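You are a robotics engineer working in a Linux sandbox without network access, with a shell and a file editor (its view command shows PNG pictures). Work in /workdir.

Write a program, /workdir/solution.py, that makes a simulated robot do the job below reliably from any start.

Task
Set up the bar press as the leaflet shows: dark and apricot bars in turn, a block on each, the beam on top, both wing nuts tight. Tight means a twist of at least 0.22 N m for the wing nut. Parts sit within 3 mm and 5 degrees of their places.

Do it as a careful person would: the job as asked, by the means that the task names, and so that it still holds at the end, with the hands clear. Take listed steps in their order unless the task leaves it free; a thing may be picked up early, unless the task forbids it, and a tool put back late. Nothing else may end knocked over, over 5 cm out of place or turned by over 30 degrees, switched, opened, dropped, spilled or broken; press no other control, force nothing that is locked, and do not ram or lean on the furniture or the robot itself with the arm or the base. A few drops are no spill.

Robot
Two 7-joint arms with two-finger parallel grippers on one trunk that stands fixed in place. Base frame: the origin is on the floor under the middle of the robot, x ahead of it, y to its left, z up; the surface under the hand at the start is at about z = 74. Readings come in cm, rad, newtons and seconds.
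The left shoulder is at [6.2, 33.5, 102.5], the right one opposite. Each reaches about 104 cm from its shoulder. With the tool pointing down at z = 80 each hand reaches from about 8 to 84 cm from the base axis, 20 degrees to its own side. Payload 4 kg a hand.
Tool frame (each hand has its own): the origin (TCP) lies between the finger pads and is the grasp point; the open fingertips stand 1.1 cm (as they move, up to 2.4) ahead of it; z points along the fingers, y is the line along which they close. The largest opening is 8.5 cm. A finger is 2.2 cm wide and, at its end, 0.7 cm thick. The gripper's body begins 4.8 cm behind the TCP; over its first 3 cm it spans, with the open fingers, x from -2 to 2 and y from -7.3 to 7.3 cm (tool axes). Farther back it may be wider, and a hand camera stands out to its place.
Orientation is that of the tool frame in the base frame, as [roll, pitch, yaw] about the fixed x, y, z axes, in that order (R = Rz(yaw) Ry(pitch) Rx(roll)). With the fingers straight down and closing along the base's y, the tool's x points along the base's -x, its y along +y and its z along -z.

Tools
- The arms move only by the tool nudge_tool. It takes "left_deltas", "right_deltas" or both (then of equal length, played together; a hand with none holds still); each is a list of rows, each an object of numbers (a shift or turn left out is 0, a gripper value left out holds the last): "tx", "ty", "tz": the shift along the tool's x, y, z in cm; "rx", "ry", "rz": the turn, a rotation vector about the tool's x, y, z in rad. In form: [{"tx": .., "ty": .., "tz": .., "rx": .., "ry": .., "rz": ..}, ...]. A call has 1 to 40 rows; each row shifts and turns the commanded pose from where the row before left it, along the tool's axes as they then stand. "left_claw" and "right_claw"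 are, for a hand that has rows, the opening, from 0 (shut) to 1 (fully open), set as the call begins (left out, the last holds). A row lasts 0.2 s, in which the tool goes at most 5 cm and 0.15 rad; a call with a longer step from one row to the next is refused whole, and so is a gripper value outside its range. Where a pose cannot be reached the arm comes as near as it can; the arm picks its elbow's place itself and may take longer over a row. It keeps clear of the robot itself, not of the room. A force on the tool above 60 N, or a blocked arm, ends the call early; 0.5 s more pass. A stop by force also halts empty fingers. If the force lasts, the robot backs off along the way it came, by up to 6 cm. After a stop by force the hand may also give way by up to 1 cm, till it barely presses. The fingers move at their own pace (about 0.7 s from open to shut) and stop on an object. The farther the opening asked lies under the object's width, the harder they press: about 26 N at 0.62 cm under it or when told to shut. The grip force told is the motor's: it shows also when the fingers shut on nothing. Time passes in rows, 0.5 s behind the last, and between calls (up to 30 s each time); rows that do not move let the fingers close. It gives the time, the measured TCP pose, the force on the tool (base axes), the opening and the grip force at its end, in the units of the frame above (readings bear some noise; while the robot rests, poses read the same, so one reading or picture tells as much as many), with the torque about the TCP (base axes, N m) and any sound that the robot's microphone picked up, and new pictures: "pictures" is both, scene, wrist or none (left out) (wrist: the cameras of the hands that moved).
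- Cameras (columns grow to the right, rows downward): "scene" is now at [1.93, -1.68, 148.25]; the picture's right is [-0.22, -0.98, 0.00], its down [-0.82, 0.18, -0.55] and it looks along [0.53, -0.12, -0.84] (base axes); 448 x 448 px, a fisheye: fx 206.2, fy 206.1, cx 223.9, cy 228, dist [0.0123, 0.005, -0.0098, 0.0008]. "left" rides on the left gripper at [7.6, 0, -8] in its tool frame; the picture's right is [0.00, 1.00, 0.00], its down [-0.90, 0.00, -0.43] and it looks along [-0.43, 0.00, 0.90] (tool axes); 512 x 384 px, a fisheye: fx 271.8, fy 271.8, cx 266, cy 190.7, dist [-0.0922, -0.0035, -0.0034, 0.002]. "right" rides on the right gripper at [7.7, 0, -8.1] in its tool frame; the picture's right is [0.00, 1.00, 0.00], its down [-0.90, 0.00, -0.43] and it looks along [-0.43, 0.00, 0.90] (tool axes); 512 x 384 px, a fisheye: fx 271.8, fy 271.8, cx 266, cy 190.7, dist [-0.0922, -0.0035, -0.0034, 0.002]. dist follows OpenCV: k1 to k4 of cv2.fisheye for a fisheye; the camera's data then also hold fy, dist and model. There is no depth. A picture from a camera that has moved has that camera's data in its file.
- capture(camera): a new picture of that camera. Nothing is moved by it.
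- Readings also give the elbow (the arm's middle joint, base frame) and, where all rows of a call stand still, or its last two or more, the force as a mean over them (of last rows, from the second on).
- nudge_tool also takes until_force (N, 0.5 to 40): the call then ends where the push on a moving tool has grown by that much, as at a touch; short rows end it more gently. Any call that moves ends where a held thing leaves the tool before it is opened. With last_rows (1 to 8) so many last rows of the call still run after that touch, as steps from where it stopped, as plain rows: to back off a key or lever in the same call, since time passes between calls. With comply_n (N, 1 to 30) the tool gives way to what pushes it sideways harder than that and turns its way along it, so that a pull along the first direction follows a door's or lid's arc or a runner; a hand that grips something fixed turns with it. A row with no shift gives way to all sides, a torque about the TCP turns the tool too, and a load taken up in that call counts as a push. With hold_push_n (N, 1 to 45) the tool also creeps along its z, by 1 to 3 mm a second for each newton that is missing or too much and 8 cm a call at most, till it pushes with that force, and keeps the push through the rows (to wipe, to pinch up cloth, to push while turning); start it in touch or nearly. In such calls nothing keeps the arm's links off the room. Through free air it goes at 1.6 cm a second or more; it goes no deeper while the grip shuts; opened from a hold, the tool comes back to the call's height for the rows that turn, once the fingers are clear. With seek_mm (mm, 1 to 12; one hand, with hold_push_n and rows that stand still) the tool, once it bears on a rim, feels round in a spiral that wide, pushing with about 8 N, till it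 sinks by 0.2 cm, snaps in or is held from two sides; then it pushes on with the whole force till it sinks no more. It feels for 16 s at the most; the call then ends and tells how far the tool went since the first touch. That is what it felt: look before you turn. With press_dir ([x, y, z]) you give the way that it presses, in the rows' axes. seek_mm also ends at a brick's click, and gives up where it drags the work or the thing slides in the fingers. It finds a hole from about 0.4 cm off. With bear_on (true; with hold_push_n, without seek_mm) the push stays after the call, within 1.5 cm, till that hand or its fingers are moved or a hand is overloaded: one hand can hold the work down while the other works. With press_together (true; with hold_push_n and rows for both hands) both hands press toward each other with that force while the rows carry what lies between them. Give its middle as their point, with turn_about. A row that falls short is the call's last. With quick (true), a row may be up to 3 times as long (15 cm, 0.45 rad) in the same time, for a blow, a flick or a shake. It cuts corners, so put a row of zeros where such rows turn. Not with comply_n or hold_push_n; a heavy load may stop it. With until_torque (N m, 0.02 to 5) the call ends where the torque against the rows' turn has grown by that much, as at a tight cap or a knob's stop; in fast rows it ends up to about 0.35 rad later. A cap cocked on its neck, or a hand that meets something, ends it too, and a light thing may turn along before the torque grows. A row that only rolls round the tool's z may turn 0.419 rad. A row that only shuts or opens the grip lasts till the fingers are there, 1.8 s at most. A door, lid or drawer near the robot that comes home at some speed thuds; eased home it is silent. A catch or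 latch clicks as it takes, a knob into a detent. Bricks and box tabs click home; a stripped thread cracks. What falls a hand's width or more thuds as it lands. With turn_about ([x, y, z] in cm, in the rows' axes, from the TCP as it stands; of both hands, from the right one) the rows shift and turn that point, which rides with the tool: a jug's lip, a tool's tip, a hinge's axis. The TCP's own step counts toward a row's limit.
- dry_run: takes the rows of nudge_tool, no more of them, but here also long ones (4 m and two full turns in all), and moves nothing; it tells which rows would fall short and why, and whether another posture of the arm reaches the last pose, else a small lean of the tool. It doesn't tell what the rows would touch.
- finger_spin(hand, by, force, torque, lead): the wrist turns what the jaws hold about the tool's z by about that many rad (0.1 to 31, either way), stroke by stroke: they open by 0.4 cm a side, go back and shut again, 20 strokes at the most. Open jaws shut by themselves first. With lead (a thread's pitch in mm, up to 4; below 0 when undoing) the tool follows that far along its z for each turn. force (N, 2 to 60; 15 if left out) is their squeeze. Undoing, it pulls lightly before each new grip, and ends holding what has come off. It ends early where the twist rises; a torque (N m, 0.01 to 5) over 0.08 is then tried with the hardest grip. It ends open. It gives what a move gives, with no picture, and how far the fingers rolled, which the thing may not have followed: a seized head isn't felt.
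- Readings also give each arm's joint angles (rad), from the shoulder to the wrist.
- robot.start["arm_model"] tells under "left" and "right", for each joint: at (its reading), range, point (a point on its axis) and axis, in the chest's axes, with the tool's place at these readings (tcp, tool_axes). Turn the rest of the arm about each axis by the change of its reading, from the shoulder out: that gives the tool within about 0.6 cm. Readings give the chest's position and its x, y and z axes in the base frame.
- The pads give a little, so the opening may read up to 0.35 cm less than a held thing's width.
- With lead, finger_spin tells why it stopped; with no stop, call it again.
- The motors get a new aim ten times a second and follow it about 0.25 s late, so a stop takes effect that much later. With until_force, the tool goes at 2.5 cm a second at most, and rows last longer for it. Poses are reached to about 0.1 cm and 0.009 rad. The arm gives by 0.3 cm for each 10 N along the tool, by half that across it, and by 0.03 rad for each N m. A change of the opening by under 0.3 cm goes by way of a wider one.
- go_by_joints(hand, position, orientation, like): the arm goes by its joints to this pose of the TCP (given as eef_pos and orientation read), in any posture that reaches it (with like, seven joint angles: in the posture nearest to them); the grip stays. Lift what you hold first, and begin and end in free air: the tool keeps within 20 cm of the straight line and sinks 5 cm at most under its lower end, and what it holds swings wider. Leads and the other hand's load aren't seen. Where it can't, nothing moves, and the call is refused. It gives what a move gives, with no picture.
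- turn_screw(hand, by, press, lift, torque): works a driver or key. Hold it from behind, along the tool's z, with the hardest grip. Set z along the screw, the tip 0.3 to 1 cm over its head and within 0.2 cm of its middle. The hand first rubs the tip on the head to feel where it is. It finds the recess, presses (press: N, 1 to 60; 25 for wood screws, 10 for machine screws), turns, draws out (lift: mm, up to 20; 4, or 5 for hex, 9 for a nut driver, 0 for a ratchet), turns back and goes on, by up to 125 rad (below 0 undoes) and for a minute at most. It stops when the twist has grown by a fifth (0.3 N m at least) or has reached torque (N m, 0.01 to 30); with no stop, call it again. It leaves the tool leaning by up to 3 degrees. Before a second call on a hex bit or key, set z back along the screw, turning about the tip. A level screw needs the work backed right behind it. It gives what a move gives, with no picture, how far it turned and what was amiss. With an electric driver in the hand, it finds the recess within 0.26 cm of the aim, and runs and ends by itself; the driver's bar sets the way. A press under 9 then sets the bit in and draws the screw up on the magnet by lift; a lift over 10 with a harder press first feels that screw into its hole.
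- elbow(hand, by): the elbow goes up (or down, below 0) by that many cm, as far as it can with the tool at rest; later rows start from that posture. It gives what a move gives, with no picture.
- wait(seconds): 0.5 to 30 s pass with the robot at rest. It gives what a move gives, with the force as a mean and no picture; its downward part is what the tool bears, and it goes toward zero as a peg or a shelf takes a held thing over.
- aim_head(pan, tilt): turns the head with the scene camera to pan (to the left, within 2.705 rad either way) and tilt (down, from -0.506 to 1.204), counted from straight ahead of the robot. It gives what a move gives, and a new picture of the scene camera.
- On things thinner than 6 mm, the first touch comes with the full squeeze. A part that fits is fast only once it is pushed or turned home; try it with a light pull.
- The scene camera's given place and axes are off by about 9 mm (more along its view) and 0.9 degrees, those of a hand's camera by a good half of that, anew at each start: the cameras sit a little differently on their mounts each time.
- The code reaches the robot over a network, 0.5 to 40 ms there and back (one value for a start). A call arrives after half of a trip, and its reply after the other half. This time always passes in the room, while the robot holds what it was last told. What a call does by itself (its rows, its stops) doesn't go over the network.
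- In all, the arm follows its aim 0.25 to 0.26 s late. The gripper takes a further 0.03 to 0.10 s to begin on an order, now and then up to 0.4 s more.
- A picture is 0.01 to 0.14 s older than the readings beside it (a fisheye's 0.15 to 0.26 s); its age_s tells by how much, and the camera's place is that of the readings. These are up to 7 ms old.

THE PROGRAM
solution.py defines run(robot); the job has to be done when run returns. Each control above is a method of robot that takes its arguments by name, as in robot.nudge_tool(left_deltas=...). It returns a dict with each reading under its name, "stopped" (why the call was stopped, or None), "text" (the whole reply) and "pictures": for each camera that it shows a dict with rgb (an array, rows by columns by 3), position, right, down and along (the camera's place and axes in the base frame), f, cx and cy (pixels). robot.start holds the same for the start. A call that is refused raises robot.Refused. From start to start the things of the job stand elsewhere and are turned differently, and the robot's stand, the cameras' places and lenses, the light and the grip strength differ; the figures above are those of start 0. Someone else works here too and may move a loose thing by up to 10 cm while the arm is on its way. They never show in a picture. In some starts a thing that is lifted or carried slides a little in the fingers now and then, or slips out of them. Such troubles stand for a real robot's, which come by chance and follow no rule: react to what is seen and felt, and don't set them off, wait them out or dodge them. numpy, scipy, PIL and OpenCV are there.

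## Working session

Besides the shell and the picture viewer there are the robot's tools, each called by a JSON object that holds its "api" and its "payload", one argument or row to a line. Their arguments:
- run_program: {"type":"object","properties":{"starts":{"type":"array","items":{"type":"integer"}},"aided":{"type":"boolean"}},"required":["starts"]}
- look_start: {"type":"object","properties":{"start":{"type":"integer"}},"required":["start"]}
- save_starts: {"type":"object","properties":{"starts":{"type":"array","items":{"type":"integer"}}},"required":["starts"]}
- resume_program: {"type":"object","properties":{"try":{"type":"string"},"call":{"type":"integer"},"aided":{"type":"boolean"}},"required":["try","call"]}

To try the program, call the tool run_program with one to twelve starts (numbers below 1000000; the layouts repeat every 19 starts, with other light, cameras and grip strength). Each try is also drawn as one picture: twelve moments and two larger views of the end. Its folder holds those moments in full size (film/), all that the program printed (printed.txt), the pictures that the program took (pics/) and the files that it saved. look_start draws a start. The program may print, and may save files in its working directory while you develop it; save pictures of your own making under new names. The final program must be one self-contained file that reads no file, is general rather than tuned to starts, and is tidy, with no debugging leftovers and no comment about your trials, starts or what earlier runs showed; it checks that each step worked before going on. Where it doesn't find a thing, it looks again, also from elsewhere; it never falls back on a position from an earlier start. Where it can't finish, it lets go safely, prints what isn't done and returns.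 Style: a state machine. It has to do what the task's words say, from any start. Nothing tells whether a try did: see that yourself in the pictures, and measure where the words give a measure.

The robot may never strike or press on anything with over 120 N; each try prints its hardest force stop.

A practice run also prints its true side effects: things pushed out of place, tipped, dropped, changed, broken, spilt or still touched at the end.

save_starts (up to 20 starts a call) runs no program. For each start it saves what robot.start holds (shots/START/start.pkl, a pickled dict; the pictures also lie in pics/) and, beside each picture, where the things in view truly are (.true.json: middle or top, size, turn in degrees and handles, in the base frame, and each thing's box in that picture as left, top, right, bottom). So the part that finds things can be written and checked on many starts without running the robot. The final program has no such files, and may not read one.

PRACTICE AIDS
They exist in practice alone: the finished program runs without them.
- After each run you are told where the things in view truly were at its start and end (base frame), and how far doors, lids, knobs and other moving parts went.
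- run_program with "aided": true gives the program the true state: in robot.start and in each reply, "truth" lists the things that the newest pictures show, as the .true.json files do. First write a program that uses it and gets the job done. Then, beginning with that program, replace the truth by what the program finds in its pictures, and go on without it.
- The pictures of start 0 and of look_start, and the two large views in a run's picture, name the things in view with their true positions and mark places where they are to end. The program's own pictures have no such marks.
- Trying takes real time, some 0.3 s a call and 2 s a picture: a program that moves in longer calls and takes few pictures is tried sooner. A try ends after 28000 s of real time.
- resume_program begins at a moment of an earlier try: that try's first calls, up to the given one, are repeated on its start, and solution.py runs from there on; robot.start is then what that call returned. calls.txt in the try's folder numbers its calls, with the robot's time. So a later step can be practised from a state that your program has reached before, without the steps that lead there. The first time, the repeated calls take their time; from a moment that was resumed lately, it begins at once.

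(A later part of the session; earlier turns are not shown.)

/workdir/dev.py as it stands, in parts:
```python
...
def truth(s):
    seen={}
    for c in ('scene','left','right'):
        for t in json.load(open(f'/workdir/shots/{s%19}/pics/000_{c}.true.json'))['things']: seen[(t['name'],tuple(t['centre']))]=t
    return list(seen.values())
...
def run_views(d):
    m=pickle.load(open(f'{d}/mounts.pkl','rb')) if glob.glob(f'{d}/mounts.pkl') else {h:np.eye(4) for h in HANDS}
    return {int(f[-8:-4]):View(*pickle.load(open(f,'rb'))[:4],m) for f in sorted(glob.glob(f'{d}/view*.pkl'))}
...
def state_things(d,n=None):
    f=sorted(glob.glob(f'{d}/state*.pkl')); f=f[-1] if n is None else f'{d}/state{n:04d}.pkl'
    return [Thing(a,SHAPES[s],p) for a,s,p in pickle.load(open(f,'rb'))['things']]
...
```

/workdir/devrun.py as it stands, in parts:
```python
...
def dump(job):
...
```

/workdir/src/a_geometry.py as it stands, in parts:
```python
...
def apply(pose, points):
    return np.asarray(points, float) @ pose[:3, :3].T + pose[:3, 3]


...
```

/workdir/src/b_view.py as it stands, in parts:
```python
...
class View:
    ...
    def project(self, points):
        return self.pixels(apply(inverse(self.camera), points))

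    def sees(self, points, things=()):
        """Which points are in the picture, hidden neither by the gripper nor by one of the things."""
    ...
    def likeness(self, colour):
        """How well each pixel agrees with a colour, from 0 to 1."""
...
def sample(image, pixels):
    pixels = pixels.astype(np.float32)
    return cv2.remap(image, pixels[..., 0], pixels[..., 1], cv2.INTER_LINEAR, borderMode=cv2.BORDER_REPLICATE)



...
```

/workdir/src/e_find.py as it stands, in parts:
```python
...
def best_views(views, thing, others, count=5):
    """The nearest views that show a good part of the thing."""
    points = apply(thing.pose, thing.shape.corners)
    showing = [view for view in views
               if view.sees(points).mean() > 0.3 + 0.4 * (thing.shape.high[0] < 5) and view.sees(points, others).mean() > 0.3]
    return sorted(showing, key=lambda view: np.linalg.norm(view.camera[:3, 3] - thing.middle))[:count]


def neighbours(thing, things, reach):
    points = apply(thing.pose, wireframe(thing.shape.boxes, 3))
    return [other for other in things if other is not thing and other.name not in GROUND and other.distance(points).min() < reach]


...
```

```bash
cd /workdir; grep -E "SETBACK|forgotten|locate|\] (dark|apricot) bar \[|block \[|plan |lost|resight|inspect" runs/031_start28/log.txt | cut -c1-175 | sed -n 1,110p
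```

```text
[74s #39] apricot bar [[63.3, -34.8, 76.8], [73.7, -41.1, 75.0]]
[74s #39] block [[47.9, -27.0, 77.2], [48.2, -44.5, 76.4], [76.2, -8.2, 75.4], [72.7, -25.7, 75.8]]
[74s #39] dark bar [[64.3, -27.4, 76.8], [63.4, 26.9, 76.4]]
[110s #45] inspect wall left [0.65 0.68] moved by [0.01 0.05 0.  ]
[110s #45]   plan fit left 1.0 0.002 at [66.2  25.98 78.1 ] tilt 0.0 grip [-0.    0.    5.02] [ 0.  0. -1.]
[137s #55] SETBACK align the left arm was stopped in row 7 (left hand): the held thing left the tool; the commanded pose is now the measured one
[138s #56] lost at [52.19  0.84 83.93]
[165s #75]   locate wall 2 [(7, 1.37, 0.78, 1.98, [52.3, 0.9, 79.5]), (4, 1.37, 0.78, 1.98, [52.3, 0.9, 79.5]), (0, 1.35, 0.78, 1.92, [52.3, 0.9, 79.5])]
[165s #75]   plan fit right 1.0 0.065 at [52.29  0.94 79.5 ] tilt 3.415 grip [-0.    0.    5.02] [ 0.  0. -1.]
[255s #112] inspect wall left [0.65] moved by [-0.   -0.01  0.  ]
[255s #112]   plan fit left 1.0 0.002 at [61.38 25.99 78.1 ] tilt 0.0 grip [-0.    0.    5.02] [ 0.  0. -1.]
[282s #125] SETBACK insert the wall seems to have shifted in the fingers
[284s #127] > resight
[305s #137] resight [np.float64(0.8333333333333334), np.float64(0.833922261484099)] [array([-0.  , -0.01,  0.  ]), array([ 0.01, -0.  ,  0.  ])]
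[329s #148]   plan fit left 1.0 0.004 at [42.11 -2.77 93.25] tilt 45.701 grip [-0.01  0.    6.19] [-0. -0. -1.]
[372s #173] inspect plate left [0.83 0.86] moved by [-0.02  0.01  0.  ]
[372s #173]   plan fit left 0.3 0.0 at [51.18 23.55 77.6 ] tilt 0.0 grip [-0.    0.    4.21] [ 0.  0. -1.]
[385s #181] SETBACK pick the plate has slipped out of the fingers
[386s #182] lost at [51.09 23.53 80.91]
[413s #202]   locate plate 1 [(6, 1.45, 0.77, 2.28, [51.2, 23.4, 77.6]), (2, 1.45, 0.77, 2.27, [51.2, 23.4, 77.6]), (0, 1.45, 0.77, 2.25, [51.1, 23.5, 77.6])]
[413s #202]   plan fit left 0.3 0.009 at [51.16 23.41 77.64] tilt 0.524 grip [ 0.   -0.    4.21] [-0.  0. -1.]
[487s #231] inspect plate left [0.84 0.87] moved by [-0.01  0.09  0.  ]
[487s #231]   plan fit left 0.3 0.0 at [47.79 23.55 77.6 ] tilt 0.0 grip [-0.    0.    4.21] [ 0.  0. -1.]
[510s #246] SETBACK insert the plate met the press too early
[512s #248] > resight
[533s #258] resight [np.float64(0.7484536082474227), np.float64(0.7489711934156379)] [array([0.07, 0.03, 0.  ]), array([0.07, 0.03, 0.  ])]
[557s #269]   plan fit left 0.3 0.003 at [42.16 -2.41 93.64] tilt 45.584 grip [-0.03 -0.    5.1 ] [ 0.  0. -1.]
[597s #292] inspect plate left [0.89 0.92] moved by [-0.02 -0.07  0.  ]
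[597s #292]   plan fit left 0.3 0.0 at [54.58 23.47 77.6 ] tilt 0.0 grip [-0.    0.    4.21] [ 0.  0. -1.]
[646s #320] inspect plate right [0.88 0.91] moved by [ 0.   -0.03  0.  ]
[646s #320]   plan fit right 0.3 0.575 at [40.99 23.54 77.6 ] tilt 0.0 grip [-2.3  -0.    4.21] [-0.  0. -1.]
[692s #351] inspect plate right [0.89 0.92] moved by [-0.09  0.06  0.  ]
[692s #351]   plan fit right 0.3 0.575 at [44.31 23.52 77.6 ] tilt 0.0 grip [-2.3  -0.    4.21] [-0.  0. -1.]
[755s #396] inspect dark bar right [0.71 0.74] moved by [0.04 0.   0.  ]
[755s #396]   plan fit right 3.0 0.0 at [ 64.32 -27.44  76.8 ] tilt 0.0 grip [-0.    0.    3.29] [ 0.  0. -1.]
[803s #427] inspect apricot bar right [0.83 0.86] moved by [ 0.   -0.04  0.  ]
[803s #427]   plan fit right 3.0 0.0 at [ 63.3  -34.87  76.8 ] tilt 0.0 grip [ 0.   -0.    3.29] [-0.  0. -1.]
[853s #459] inspect dark bar left [0.38 0.03] moved by [-1.15 -0.43  0.  ]
[853s #459] SETBACK inspect the dark bar is not where it was
[881s #480]   locate dark bar 1 [(0, -0.43, 0.45, 0.39, [43.9, 25.5, 75.4]), (12, -0.45, 0.03, 1.73, [60.8, 26.1, 76.1]), (3, -0.45, 0.06, 1.61, [60.8, 25.0, 76.1])]
[881s #480] SETBACK search no dark bar is to be seen
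[937s #503] apricot bar [[73.7, -41.1, 75.0]]
[937s #503] block [[47.9, -27.0, 77.2], [48.2, -44.5, 76.4], [76.2, -8.2, 75.4], [72.7, -25.7, 75.8]]
[937s #503] dark bar [[60.5, 27.1, 75.2]]
[955s #512] inspect dark bar left [0.57 0.63] moved by [2.38 2.34 0.14]
[955s #512] SETBACK inspect there is no way to take the dark bar
[1009s #535] forgotten apricot bar [ 73.65 -41.06  75.  ]
[1009s #535] apricot bar [[61.9, 10.0, 77.8]]
[1009s #535] forgotten block [76.23 -8.2  75.41]
[1009s #535] block [[47.9, -27.0, 77.2], [48.2, -44.5, 76.4], [72.7, -25.7, 75.8], [59.5, 12.0, 77.0]]
[1009s #535] dark bar [[62.9, 29.4, 75.3]]
[1033s #544] inspect dark bar left [0.6  0.75] moved by [ 3.22 -4.6   1.19]
[1033s #544] SETBACK inspect there is no way to take the dark bar
[1088s #565]   locate dark bar 1 [(0, -1.26, -0.43, 0.56, [66.2, 25.0, 75.0]), (3, -1.69, -1.2, 1.71, [79.5, 15.0, 78.4]), (4, -1.7, -1.18, 1.61, [79.4, 13.9, 78.0])]
[1088s #565] SETBACK search no dark bar is to be seen
[1145s #588] apricot bar [[61.9, 10.0, 77.8]]
[1145s #588] block [[47.9, -27.0, 77.2], [48.2, -44.5, 76.4], [72.7, -25.7, 75.8], [59.5, 12.0, 77.0]]
[1145s #588] dark bar [[61.1, 27.3, 76.5]]
[1168s #598] inspect dark bar right [0.25 0.63] moved by [-0.16 -2.01  0.07]
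[1168s #598] SETBACK inspect there is no way to take the dark bar
[1215s #620]   locate dark bar 1 [(10, -0.33, 0.33, 1.12, [52.6, 24.4, 76.2]), (8, -0.35, 0.33, 1.05, [52.8, 24.3, 76.6]), (6, -0.36, 0.3, 1.13, [52.6, 24.4, 76.1])]
[1215s #620] SETBACK search no dark bar is to be seen
[1271s #643] apricot bar [[61.9, 10.0, 77.8]]
[1271s #643] block [[47.9, -27.0, 77.2], [48.2, -44.5, 76.4], [72.7, -25.7, 75.8], [59.5, 12.0, 77.0]]
[1271s #643] dark bar [[56.9, -43.8, 75.8]]
[1295s #652] inspect dark bar right [0.77 0.85] moved by [ 0.02  0.04 -0.03]
[1295s #652]   plan fit right 3.0 0.158 at [ 56.92 -43.8   75.73] tilt 7.954 grip [-0.    0.    3.29] [ 0.  0. -1.]
[1348s #683] inspect apricot bar left [0.] moved by [0. 0. 0.]
[1348s #683] SETBACK inspect the apricot bar is not where it was
[1378s #704]   locate apricot bar 1 [(6, 0.9, 0.61, 0.97, [57.0, -0.6, 80.7]), (10, -0.21, 0.39, 1.35, [76.4, 13.0, 80.9]), (11, -0.22, 0.35, 1.46, [76.7, 12.7, 80.5])]
[1378s #704]   plan set down left 3.0 1.675 at [56.98 -0.61 80.71] tilt 8.699 grip [-0.    0.    3.89] [ 0.  0. -1.]
[1420s #711] SETBACK pick the apricot bar is not between the fingers
[1453s #733]   locate apricot bar 2 [(13, 1.1, 0.47, 2.1, [56.5, -2.2, 80.8]), (9, 1.09, 0.47, 2.04, [56.6, -2.2, 80.7]), (12, 1.08, 0.47, 2.03, [56.6, -2.2, 80.7])]
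[1453s #733]   plan fit left 3.0 0.998 at [56.52 -2.18 80.75] tilt 18.106 grip [1.82 0.   3.28] [-0.12  0.   -0.99]
[1498s #741] SETBACK pick the apricot bar is not between the fingers
[1525s #764] apricot bar [[56.6, -2.2, 80.8]]
[1525s #764] block [[47.9, -27.0, 77.2], [48.2, -44.5, 76.4], [72.7, -25.7, 75.8], [59.5, 12.0, 77.0]]
[1525s #764] dark bar []
[1539s #771] inspect apricot bar left [0.35 0.71] moved by [-5.02 -6.04 -3.66]
[1539s #771]   plan set down left 3.0 2.55 at [51.57 -8.21 77.09] tilt 11.833 grip [-2.5   0.    3.85] [ 0.17  0.   -0.98]
[1571s #778] SETBACK pick the apricot bar is not between the fingers
[1603s #799]   locate apricot bar 2 [(10, 1.19, 0.58, 2.02, [57.1, 2.1, 80.6]), (9, 1.18, 0.58, 2.0, [57.1, 2.1, 80.5]), (8, 1.08, 0.48, 2.02, [57.3, -1.3, 80.8])]
[1603s #799]   plan set down left 3.0 1.649 at [57.11  2.09 80.59] tilt 7.525 grip [ 0.   -0.    3.89] [-0.  0. -1.]
[1647s #807] SETBACK pick the apricot bar is not between the fingers
[1674s #828]   locate apricot bar 2 [(6, 1.02, 0.58, 1.47, [57.0, 6.7, 80.8]), (7, 1.01, 0.58, 1.45, [57.0, 6.7, 80.8]), (8, 0.99, 0.49, 1.66, [57.1, 0.1, 80.4])]
[1674s #828] SETBACK search there is no way to take the apricot bar
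[1734s #849]   locate apricot bar 1 [(0, 1.44, 0.81, 2.07, [75.4, -8.1, 75.8]), (11, 1.04, 0.75, 0.98, [57.1, -0.7, 80.3]), (1, 1.03, 0.57, 1.53, [57.2, -0.2, 80.9])]
[1734s #849]   plan set down left 7.6 3.263 at [75.38 -8.11 75.85] tilt 68.433 grip [-0.   -0.67  2.17] [ 0.    0.5  -0.87]
[1784s #860] SETBACK pick the apricot bar is not between the fingers
[1811s #883] apricot bar [[75.4, -8.1, 75.8]]
[1811s #883] block [[47.9, -27.0, 77.2], [48.2, -44.5, 76.4], [72.7, -25.7, 75.8], [59.5, 12.0, 77.0]]
[1811s #883] dark bar []
[1827s #892] inspect apricot bar right [0.41] moved by [ 0.05 -0.2   0.  ]
[1827s #892] SETBACK inspect the apricot bar is not where it was
[1855s #913]   locate apricot bar 0 [(10, -0.91, -0.43, 1.76, [81.5, -5.9, 79.8]), (11, -0.92, -0.43, 1.7, [81.4, -5.9, 79.8]), (5, -1.02, -0.52, 1.68, [81.4, -5.9, 79.7])]
[1855s #913] SETBACK search no apricot bar is to be seen
[1912s #936] apricot bar [[73.6, -41.2, 75.0]]
[1912s #936] block [[47.9, -27.0, 77.2], [48.2, -44.5, 76.4], [72.7, -25.7, 75.8], [59.5, 12.0, 77.0]]
[1912s #936] dark bar []
[1929s #945] inspect apricot bar right [0.8  0.82] moved by [0.08 0.09 0.  ]
[1929s #945]   plan fit right 3.0 0.0 at [ 73.69 -41.11  75.  ] tilt 0.0 grip [-0.    0.    3.29] [ 0.  0. -1.]
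[1953s #958] SETBACK insert the base is not where it was
[1956s #960] > resight
[1974s #970] resight [np.float64(0.7992700729927007), np.float64(0.8029197080291971)] [array([0.55, 0.38, 0.  ]), array([0.55, 0.38, 0.  ])]
[1999s #981]   plan fit right 3.0 0.004 at [42.13  1.65 94.42] tilt 45.985 grip [0.1  0.01 3.41] [-0. -0. -1.]
[2031s #1000] inspect block right [0.82 0.85] moved by [ 0.04 -0.03  0.  ]
[2031s #1000]   plan fit right 1.6 0.0 at [ 47.93 -27.08  77.2 ] tilt 0.0 grip [-0.    0.    4.36] [ 0.  0. -1.]
[2080s #1033] inspect block right [0.73 0.77] moved by [ 0.07 -0.04  0.  ]
[2080s #1033]   plan fit right 1.6 0.0 at [ 72.81 -25.77  75.8 ] tilt 0.0 grip [-0.    0.    4.36] [ 0.  0. -1.]
[2096s #1042] SETBACK align the right arm was stopped in row 7 (right hand): the held thing left the tool; the commanded pose is now the measured one
```

```bash
cd /workdir; cat t3.py | head -50; ls -d runs/0{28,29,30,31,33}_* | while read d; do echo -n "$d:$(ls $d | grep -c state) "; done
```

```text
exec(open('/workdir/dev.py').read())
import sys
NAME={'press base':'base','side wall':'wall','cross plate':'plate','press block':'block'}
def log(*a): pass
for s in sys.argv[1:]:
    if '_' in s: V=list(run_views('runs/'+s).values())[:14]; s=int(s.split('start')[1])%19
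    else: s=int(s); V=data(s)
    class R: start=pickle.load(open(f'shots/{s}/start.pkl','rb'))
    t0=time.time(); DEBUG.clear(); job=Job(R); job.views=V; job.sweep=lambda *a:V; job.arms.mounts=V[0].mounts
    job.survey(); job.take_stock(); things=job.things
    pickle.dump([(t.name,t.pose) for t in things],open(f'v/things{s}.pkl','wb')); pickle.dump(DEBUG,open(f'v/dbg{s}.pkl','wb'))
    out=[]
    for t in truth(s):
        n=NAME.get(t['name'],t['name']); c=[x for x in things if x.name==n]
        if not c: out.append(('none',n)); continue
        x=min(c,key=lambda x:np.linalg.norm(x.middle-t['centre'])); e=np.linalg.norm(x.middle-t['centre']); tilt=np.degrees(np.arccos(x.pose[2,2]))
        if 'bar' in n: tilt=min(tilt,180-tilt); t['tilt']=min(t['tilt'],180-t['tilt'])
        if e>.35 or abs(tilt-t['tilt'])>5: out.append((n,t['centre'],t['tilt'],(x.middle-t['centre']).round(2).tolist(),round(tilt)))
    print(s,round(time.time()-t0),len(things),'slots',[round(np.degrees(heading(t.pose))) for t in things if t.name=='wall'],[(t.name[0],*t.middle[:2].round().astype(int).tolist(),round(np.degrees(np.arccos(t.pose[2,2])))) for t in things if t.name in('mat','nut','beam')],out,flush=True)
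runs/028_start11:2 runs/028_start13:20 runs/028_start15:20 runs/028_start17:20 runs/028_start2:19 runs/028_start5:19 runs/029_start13:6 runs/029_start15:5 runs/029_start16:0 runs/029_start17:5 runs/029_start18:5 runs/029_start2:4 runs/029_start5:3 runs/029_start6:2 runs/030_start21:15 runs/030_start24:7 runs/030_start25:17 runs/031_start19:31 runs/031_start22:21 runs/031_start27:24 runs/031_start28:61 runs/031_start29:35 runs/031_start31:34 runs/031_start32:22 runs/031_start44:23 runs/033_start10:1 runs/033_start12:1 runs/033_start29:1 runs/033_start31:1 
```

```bash
cd /workdir; cat > t20.py <<'E'
exec(open('/workdir/dev.py').read())
def core(shape):
    return np.concatenate([np.stack(np.meshgrid(*[np.linspace(a+min(.55,(b-a)/2),b-min(.55,(b-a)/2),1+int((b-a)/1.0)) for a,b in bx.T]),-1).reshape(-1,3) for bx in shape.boxes])
rows=[]
for d in sorted(glob.glob('runs/0[23][89013]_start*')):
    fs=sorted(glob.glob(d+'/state*.pkl'))
    if not fs or d<'runs/028': continue
    try: T=state_things(d,int(fs[0][-8:-4]))
    except Exception as e: print(d,e); continue
    V=list(run_views(d).values())[:14]; s=int(d.split('start')[1])
    tr=np.array([t['centre'] for t in truth(s)])
    for t in T:
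        if t.name in('table','shoulder bar','leaflet','mat','nut'): continue
        ok=t.name in('beam','rack','tray','base') or np.linalg.norm(tr-t.middle,axis=1).min()<.8
        others=neighbours(t,T,12); vs=best_views(V,t,others); P=apply(t.pose,core(t.shape)); acc=[]
        for v in vs:
            v.likeness(golden); m=v.sees(P,others)
            if m.sum()>3:
                px=v.project(P[m])[None]; acc.append([np.median(sample(v.tones[k].astype(np.float32),px)) for k in('light','warm','ruddy')]+[sample(v.likeness(c),px).mean() for c in (apricot,golden,brown,dark,white)])
        if acc: rows.append((t.name if ok else 'FALSE '+t.name,d[5:],t.middle,np.mean(acc,0),np.std(acc,0)))
pickle.dump(rows,open('/tmp/rows.pkl','wb'))
print('light warm ruddy | apricot golden brown dark white')
for n in sorted({r[0] for r in rows}):
    A=np.array([r[3] for r in rows if r[0]==n]); print(n,len(A)); print('  min',A.min(0)); print('  p10',np.percentile(A,10,0)); print('  med',np.median(A,0)); print('  max',A.max(0))
for r in rows:
    if r[0].startswith('FALSE'): print(r[:4])
E
python t20.py
```

```text
light warm ruddy | apricot golden brown dark white
FALSE apricot bar 2
  min [ 0.22  0.36 -0.06  0.14  0.9   0.    0.    0.05]
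  p10 [ 0.23  0.37 -0.06  0.15  0.9   0.    0.    0.06]
  med [ 0.27  0.38 -0.05  0.18  0.9   0.    0.    0.09]
  max [ 0.32  0.39 -0.05  0.23  0.9   0.    0.    0.12]
FALSE dark bar 2
  min [ 0.2   0.38 -0.06  0.21  0.88  0.    0.    0.03]
  p10 [ 0.21  0.39 -0.06  0.21  0.88  0.    0.    0.04]
  med [ 0.24  0.4  -0.06  0.21  0.9   0.    0.    0.08]
  max [ 0.28  0.41 -0.06  0.22  0.92  0.    0.    0.13]
FALSE plate 12
  min [ 0.2   0.34 -0.06  0.06  0.72  0.    0.01  0.02]
  p10 [ 0.22  0.36 -0.05  0.06  0.79  0.    0.02  0.02]
  med [ 0.25  0.38 -0.05  0.1   0.87  0.    0.02  0.04]
  max [ 0.27  0.4  -0.01  0.2   0.91  0.04  0.06  0.08]
FALSE wall 9
  min [-0.32  0.33 -0.06  0.01  0.48  0.01  0.05  0.  ]
  p10 [-0.28  0.35 -0.04  0.01  0.57  0.03  0.08  0.  ]
  med [-0.17  0.39 -0.03  0.05  0.69  0.06  0.18  0.01]
  max [-0.1   0.41  0.02  0.11  0.8   0.25  0.37  0.03]
apricot bar 54
  min [-0.24  0.65 -0.22  0.57  0.98  0.    0.01  0.  ]
  p10 [-0.06  0.71 -0.16  0.72  0.99  0.    0.02  0.  ]
  med [ 0.02  0.79 -0.12  0.82  1.    0.    0.05  0.  ]
  max [ 0.19  1.   -0.07  0.97  1.    0.06  0.21  0.01]
base 28
  min [ 0.11  0.35 -0.06  0.    0.63  0.    0.01  0.02]
  p10 [ 0.14  0.36 -0.06  0.02  0.73  0.01  0.01  0.03]
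  med [ 0.2   0.38 -0.03  0.09  0.83  0.02  0.03  0.05]
  max [0.23 0.42 0.01 0.2  0.9  0.15 0.16 0.08]
beam 28
  min [-0.72  0.23  0.1   0.    0.    0.77  0.86  0.  ]
  p10 [-0.67  0.25  0.11  0.    0.01  0.84  0.88  0.  ]
  med [-0.51  0.3   0.12  0.    0.06  0.91  0.96  0.  ]
  max [-0.38  0.35  0.19  0.    0.14  0.98  1.    0.  ]
block 111
  min [-0.38  0.39 -0.11  0.01  0.67  0.    0.    0.  ]
  p10 [-0.32  0.42 -0.08  0.04  0.77  0.    0.07  0.  ]
  med [-0.17  0.48 -0.07  0.07  0.9   0.01  0.17  0.  ]
  max [0.09 0.57 0.01 0.25 1.   0.22 0.34 0.08]
dark bar 52
  min [-1.01  0.04  0.09  0.    0.    0.48  0.51  0.  ]
  p10 [-0.88  0.14  0.14  0.    0.    0.73  0.74  0.  ]
  med [-0.72  0.2   0.16  0.    0.    0.85  0.89  0.  ]
  max [-0.27  0.29  0.21  0.    0.02  0.98  0.99  0.11]
plate 123
  min [-0.74 -0.06  0.04  0.    0.    0.15  0.22  0.02]
  p10 [-0.63 -0.03  0.06  0.    0.    0.26  0.31  0.03]
  med [-0.45  0.02  0.07  0.    0.    0.42  0.44  0.08]
  max [-0.11  0.13  0.13  0.    0.01  0.7   0.72  0.31]
rack 135
  min [-1.11 -0.12  0.01  0.    0.    0.24  0.32  0.  ]
  p10 [-0.97 -0.03  0.04  0.    0.    0.34  0.45  0.  ]
  med [-0.8   0.23  0.07  0.    0.01  0.54  0.7   0.  ]
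  max [-0.11  0.37  0.12  0.    0.12  0.86  0.96  0.27]
tray 28
  min [ 0.27 -0.1  -0.02  0.    0.    0.    0.    0.46]
  p10 [ 0.36 -0.1  -0.01  0.    0.    0.    0.    0.58]
  med [ 0.41 -0.09  0.01  0.    0.    0.    0.    0.66]
  max [ 0.47 -0.07  0.03  0.    0.    0.08  0.08  0.76]
wall 44
  min [-0.04 -0.02 -0.01  0.    0.    0.01  0.01  0.24]
  p10 [ 0.05  0.01 -0.    0.    0.    0.02  0.03  0.3 ]
  med [0.18 0.02 0.01 0.   0.01 0.04 0.05 0.42]
  max [0.42 0.04 0.03 0.   0.03 0.11 0.12 0.69]
('FALSE wall', '029_start13', array([52.29,  1.09, 78.99]), array([-0.22,  0.4 , -0.04,  0.07,  0.74,  0.06,  0.18,  0.02], dtype=float32))
('FALSE wall', '029_start13', array([61.29,  1.  , 79.01]), array([-0.17,  0.38, -0.02,  0.03,  0.67,  0.04,  0.09,  0.  ], dtype=float32))
('FALSE wall', '029_start15', array([42.29, -4.04, 78.99]), array([-0.27,  0.4 , -0.03,  0.05,  0.7 ,  0.11,  0.21,  0.02], dtype=float32))
('FALSE wall', '029_start15', array([51.34, -4.03, 79.01]), array([-0.14,  0.33,  0.02,  0.01,  0.48,  0.25,  0.31,  0.  ], dtype=float32))
('FALSE plate', '029_start15', array([46.82, -3.99, 79.55]), array([ 0.2 ,  0.38, -0.01,  0.08,  0.8 ,  0.04,  0.06,  0.02], dtype=float32))
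('FALSE plate', '029_start15', array([46.82, -0.49, 79.55]), array([ 0.25,  0.34, -0.01,  0.06,  0.72,  0.03,  0.04,  0.08], dtype=float32))
('FALSE wall', '029_start17', array([42.23,  2.02, 78.99]), array([-0.17,  0.41, -0.03,  0.07,  0.78,  0.06,  0.18,  0.02], dtype=float32))
('FALSE wall', '029_start17', array([51.25,  2.16, 79.01]), array([-0.13,  0.35, -0.01,  0.02,  0.61,  0.11,  0.15,  0.  ], dtype=float32))
('FALSE plate', '029_start17', array([46.71,  2.11, 79.55]), array([ 0.22,  0.4 , -0.03,  0.1 ,  0.89,  0.  ,  0.02,  0.03], dtype=float32))
('FALSE plate', '029_start17', array([46.67,  5.67, 79.55]), array([ 0.25,  0.36, -0.05,  0.1 ,  0.85,  0.  ,  0.02,  0.08], dtype=float32))
('FALSE plate', '029_start17', array([46.72, -1.46, 79.55]), array([ 0.25,  0.39, -0.03,  0.09,  0.87,  0.01,  0.02,  0.04], dtype=float32))
('FALSE plate', '029_start17', array([46.67,  9.22, 79.55]), array([ 0.22,  0.38, -0.05,  0.09,  0.88,  0.  ,  0.02,  0.02], dtype=float32))
('FALSE plate', '029_start17', array([46.81, -5.01, 79.55]), array([ 0.25,  0.36, -0.03,  0.06,  0.79,  0.02,  0.04,  0.08], dtype=float32))
('FALSE wall', '029_start18', array([52.29, -3.97, 78.99]), array([-0.14,  0.41, -0.06,  0.11,  0.8 ,  0.03,  0.15,  0.03], dtype=float32))
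('FALSE wall', '029_start18', array([61.34, -3.98, 79.01]), array([-0.1 ,  0.37, -0.03,  0.06,  0.69,  0.01,  0.05,  0.  ], dtype=float32))
('FALSE plate', '029_start18', array([56.8 , -3.96, 79.55]), array([ 0.26,  0.39, -0.05,  0.2 ,  0.9 ,  0.  ,  0.01,  0.05], dtype=float32))
('FALSE plate', '029_start18', array([56.8 , -0.42, 79.55]), array([ 0.27,  0.38, -0.05,  0.18,  0.89,  0.  ,  0.03,  0.06], dtype=float32))
('FALSE plate', '029_start18', array([56.81, -7.56, 79.55]), array([ 0.26,  0.37, -0.05,  0.13,  0.88,  0.  ,  0.02,  0.02], dtype=float32))
('FALSE plate', '029_start18', array([56.77,  3.12, 79.55]), array([ 0.23,  0.39, -0.06,  0.18,  0.91,  0.  ,  0.03,  0.02], dtype=float32))
('FALSE plate', '029_start18', array([ 56.75, -11.08,  79.55]), array([ 0.24,  0.36, -0.05,  0.08,  0.85,  0.01,  0.02,  0.03], dtype=float32))
('FALSE dark bar', '029_start18', array([56.78,  1.35, 78.75]), array([ 0.2 ,  0.41, -0.06,  0.21,  0.92,  0.  ,  0.  ,  0.03], dtype=float32))
('FALSE apricot bar', '029_start18', array([56.79, -2.18, 78.75]), array([ 0.32,  0.36, -0.06,  0.23,  0.9 ,  0.  ,  0.  ,  0.12], dtype=float32))
('FALSE dark bar', '029_start18', array([56.81, -5.73, 78.75]), array([ 0.28,  0.38, -0.06,  0.22,  0.88,  0.  ,  0.  ,  0.13], dtype=float32))
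('FALSE apricot bar', '029_start18', array([56.83, -9.3 , 78.75]), array([ 0.22,  0.39, -0.05,  0.14,  0.9 ,  0.  ,  0.  ,  0.05], dtype=float32))
('FALSE wall', '029_start5', array([35.33,  3.38, 79.  ]), array([-0.32,  0.39,  0.01,  0.01,  0.6 ,  0.21,  0.37,  0.01], dtype=float32))
```

```bash
cd /workdir; grep -B6 -h "examined" runs/031_start{19,27,28,29,31,22}/log.txt | grep -E "examined|SETBACK" | cut -c1-150; echo; for k in wall plate "dark bar" "apricot bar" block beam nut; do echo -n "$k: "; cat runs/028_*/log.txt runs/031_start{22,29,31,27,19,28}/log.txt | awk -v k="inspect $k" 'index($0,"inspect "){on=index($0,k)>0} on&&/  load /{printf "%s ", substr($4,1,4)}'; echo; done
```

```text
[306s #144] SETBACK insert the wall met the press too early
[354s #167] examined 3 0.664 [ 0.02 -0.    1.13] [-0.  0. -0.]
[1008s #550] SETBACK insert the block met the press too early
[1055s #573] examined 3 0.759 [-0.   -0.    0.39] [ 0.  0. -0.]
[1797s #948] SETBACK start_nut the nut seems to have shifted in the fingers
[1847s #971] examined 3 0.718 [-0.12 -0.   -0.01] [ 0.  0. -0.]
[282s #125] SETBACK insert the wall seems to have shifted in the fingers
[329s #148] examined 3 0.702 [0.06 0.   1.32] [-0. -0. -0.]
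[510s #246] SETBACK insert the plate met the press too early
[557s #269] examined 3 0.957 [0.   0.   0.86] [ 0.  0. -0.]
[1953s #958] SETBACK insert the base is not where it was
[1999s #981] examined 3 0.728 [ 0.05 -0.    0.11] [-0. -0. -0.]
[2413s #1190] examined 3 0.74 [-0.09  0.    0.04] [-0.    0.02  0.  ]
[2458s #1211] examined 3 0.728 [-0.01  0.    0.01] [ 0.   -0.01 -0.  ]
[2470s #1214] SETBACK align the block met the press too early
[2517s #1237] examined 3 0.8 [ 0.03 -0.    0.48] [-0.    0.05  0.  ]

wall: 0.78 0.55 0.43 0.83 0.65 0.70 0.69 0.67 0.67 0.58 0.71 0.72 0.64 0.72 0.60 0.68 0.64 0.83 0.63 0.73 0.47 0.38 0.40 0.58 0.67 0.66 0.54 0.83 0.71 0.31 0.73 
plate: 0.78 0.89 0.83 0.86 0.77 0.82 0.81 0.81 0.62 0.91 0.66 0.65 0.7 0.53 0.64 0.92 0.94 0.92 0.74 0.81 0.69 0.77 0.82 0.62 0.82 0.9 0.74 0.73 0.69 0.93 0.66 0.75 0.87 0.74 0.93 0.77 0.73 0.73 0.67 0.76 0.80 0.86 0.81 0.76 0.87 0.62 0.89 0.78 0.47 0.81 0.67 0.87 0.78 0.70 0.82 
dark bar: 0.75 0.72 0.53 0.67 0.53 0.62 0.77 0.82 0.43 0.61 0.64 0.56 0.63 0.58 0.69 0.61 0.52 0.67 0.61 0.55 0.72 0.45 
apricot bar: 0.67 0.68 0.61 0.85 0.73 0.74 0.57 0.46 0.71 0.72 0.82 0.41 0.70 0.65 0.58 0.57 0.68 0.81 0.54 0.74 0.59 0.45 0.46 
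block: 0.57 0.42 0.79 0.51 0.74 0.64 0.66 0.71 0.53 0.60 0.65 0.46 0.59 0.69 0.73 0.61 0.67 0.46 0.69 0.45 0.35 0.52 0.49 0.45 0.48 0.74 0.45 0.39 0.73 0.42 0.69 0.58 0.45 0.67 0.65 0.40 0.62 0.58 0.46 0.67 
beam: 0.72 0.58 0.86 0.89 0.86 0.87 0.65 0.52 0.45 0.77 0.82 
nut: 0.67 0.48 0.62 0.62 0.61 0.60 0.57 0.60 0.63 0.47 0.61 0.50 0.40 0.65 0.41 0.53 0.19 0.27 0.23 0.61 0.31 
```

```bash
cd /workdir; grep -n -E "SETBACK|examined|lost" runs/031_start27/log.txt | cut -c1-150; grep -B42 -m1 "does not go in" runs/031_start27/log.txt | cut -c1-140 | grep -v "wall \[" | head -30; grep -B12 -m1 "is not seated" runs/031_start19/log.txt | cut -c1-150
```

```text
58:[260s #156] SETBACK insert the wall does not go in
63:[296s #170] SETBACK examine the left arm was stopped in row 26 (left hand): the held thing left the tool; the commanded pose is now the measured on
65:[297s #171] lost at [41.94 -2.08 94.06]
108:[516s #285] SETBACK inspect the right arm was stopped in row 16 (left hand): the arm was blocked (arm near the other arm); the commanded pose is n
[115s #46]   slots [-1.0, 9.5]
[115s #46]   plan fit left 1.0 0.002 at [51.19 30.92 78.1 ] tilt 0.0 grip [-0.    0.    5.02] [ 0.  0. -1.]
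[126s #50]   hover 0.824 [0.06 0.12 0.  ] True
[129s #52]   at grip [-0.09 -0.1   0.05] [ 0.5 -0.2  0. ] 
[130s #53]   closed [-0.1  -0.09  0.05] [ 0.3 -0.5  0.6] 0.99 22.2
[144s #59]   load 0.734 [-0.01  0.29 -0.01] [ 0.   -0.1   1.76]
[144s #59]   base 0.982 [ 0.05  0.02 -0.  ] -0.925
[151s #65]   settled (0, 0) [-3.03 -0.25 15.93] [ 2. 49.  0.] [ 0.4  0.1 -1. ] False 0.99
[152s #66]   entered [-3.14 -0.16  8.73] [ 2. 49.  0.] [ 0.6 -0.2 -0.5] False 0.99
[154s #67]   slid [0.76 0.44 8.33] [ 2. 49.  0.] [-1.1  0.8 -0.8] True 0.99
[156s #68]   level [0.8  0.03 4.82] [-2. -2.  1.] [-1.4  1.   0.3] False 0.99
[158s #69]   seated [0.8  0.18 0.03] [-1.  2.  1.] [-0.1 -1.  -0.8] True 0.99
[165s #74]   pressed -0.074
[174s #81] inspect wall left [0.63 0.66] moved by [-0.03 -0.    0.  ]
[174s #81]   slots [-0.9, 9.7]
[174s #81]   plan fit left 1.0 0.008 at [46.36 30.95 78.1 ] tilt 0.0 grip [ 0.   -0.    5.02] [-0.  0. -1.]
[180s #85]   hover 0.899 [-0.04 -0.06  0.  ] True
[184s #87]   at grip [-0.04  0.03 -0.03] [ 0.5  0.  -0.1] 
[185s #88]   closed [-0.02  0.08 -0.02] [ 0.9 -0.4  0.2] 1.0 21.8
[196s #94]   load 0.478 [0.   0.47 0.  ] [-0.    0.05 -2.83]
[196s #94]   base 0.649 [-0.04  0.23 -0.  ] -0.037
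[202s #99]   settled (0, 0) [-4.18 -0.05 16.96] [ 7. 51.  3.] [1.  2.4 1.4] False 1.0
[203s #100]   entered [-3.63 -0.4  16.37] [ 4. 54.  5.] [ 0.2  0.1 -0.7] True 1.0
[209s #106]   settled (0, 0.06) [-3.68  0.65 16.84] [-1. 47. -1.] [-0.5 -1.  -0.5] False 1.0
[211s #107]   entered [-4.08  0.4  15.35] [-2. 49.  1.] [-0.2 -1.   1.3] True 1.0
[217s #113]   settled (0, -0.06) [-3.53 -0.73 17.17] [ 5. 56. -1.] [-0.2   4.    0.09] False 1.0
[218s #114]   entered [-3.73 -0.54 15.08] [ 9. 56.  1.] [ 0.8   3.2  -0.91] True 1.0
[220s #117]   load 0.382 [-0.    0.47  0.01] [ 0.   -0.04 -1.56]
[220s #117]   base 0.636 [ 0.02 -0.05  0.  ] -1.123
[228s #125]   settled (0, 0.12) [-3.04  1.12 16.74] [-0. 49.  5.] [ 0.2 -0.1 -1.3] False 1.0
[116s #45]   plan fit left 1.0 0.01 at [63.47 20.72 78.1 ] tilt 0.0 grip [ 0.   -0.    5.02] [-0.  0. -1.]
[126s #49]   hover 0.874 [-0.04 -0.05  0.  ] True
[130s #51]   at grip [0.06 0.17 0.05] [-0.4 -0.6  0.2] 
[131s #52]   closed [0.06 0.17 0.07] [ 0.  -0.6 -0.4] 0.99 26.2
[143s #58]   load 0.671 [ 0.02  0.37 -0.  ] [0.   0.02 2.41]
[143s #58]   base 0.873 [-0.08 -0.4  -0.  ] -1.329
[146s #61]   settled (0, 0) [-2.87  0.07 16.98] [-0. 51. -1.] [ 0.5  0.1 -0.2] False 0.99
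[147s #62]   entered [-3.39  0.37  9.08] [-0. 51. -1.] [ 0.21 -0.4  -1.2 ] False 0.99
[149s #63]   slid [1.61 0.16 9.42] [ 0. 49. -1.] [-0.79 -0.1  -1.01] True 0.99
[151s #64]   level [0.51 0.41 7.42] [ 1. 13.  4.] [ 0.98 -0.5   2.31] False 0.99
[153s #65]   seated [0.59 0.31 3.92] [ 1. 14.  2.] [-0.4  0.3  0.6] True 0.99
[159s #70]   pressed 0.366
[159s #70] SETBACK press_home the wall is not seated
```

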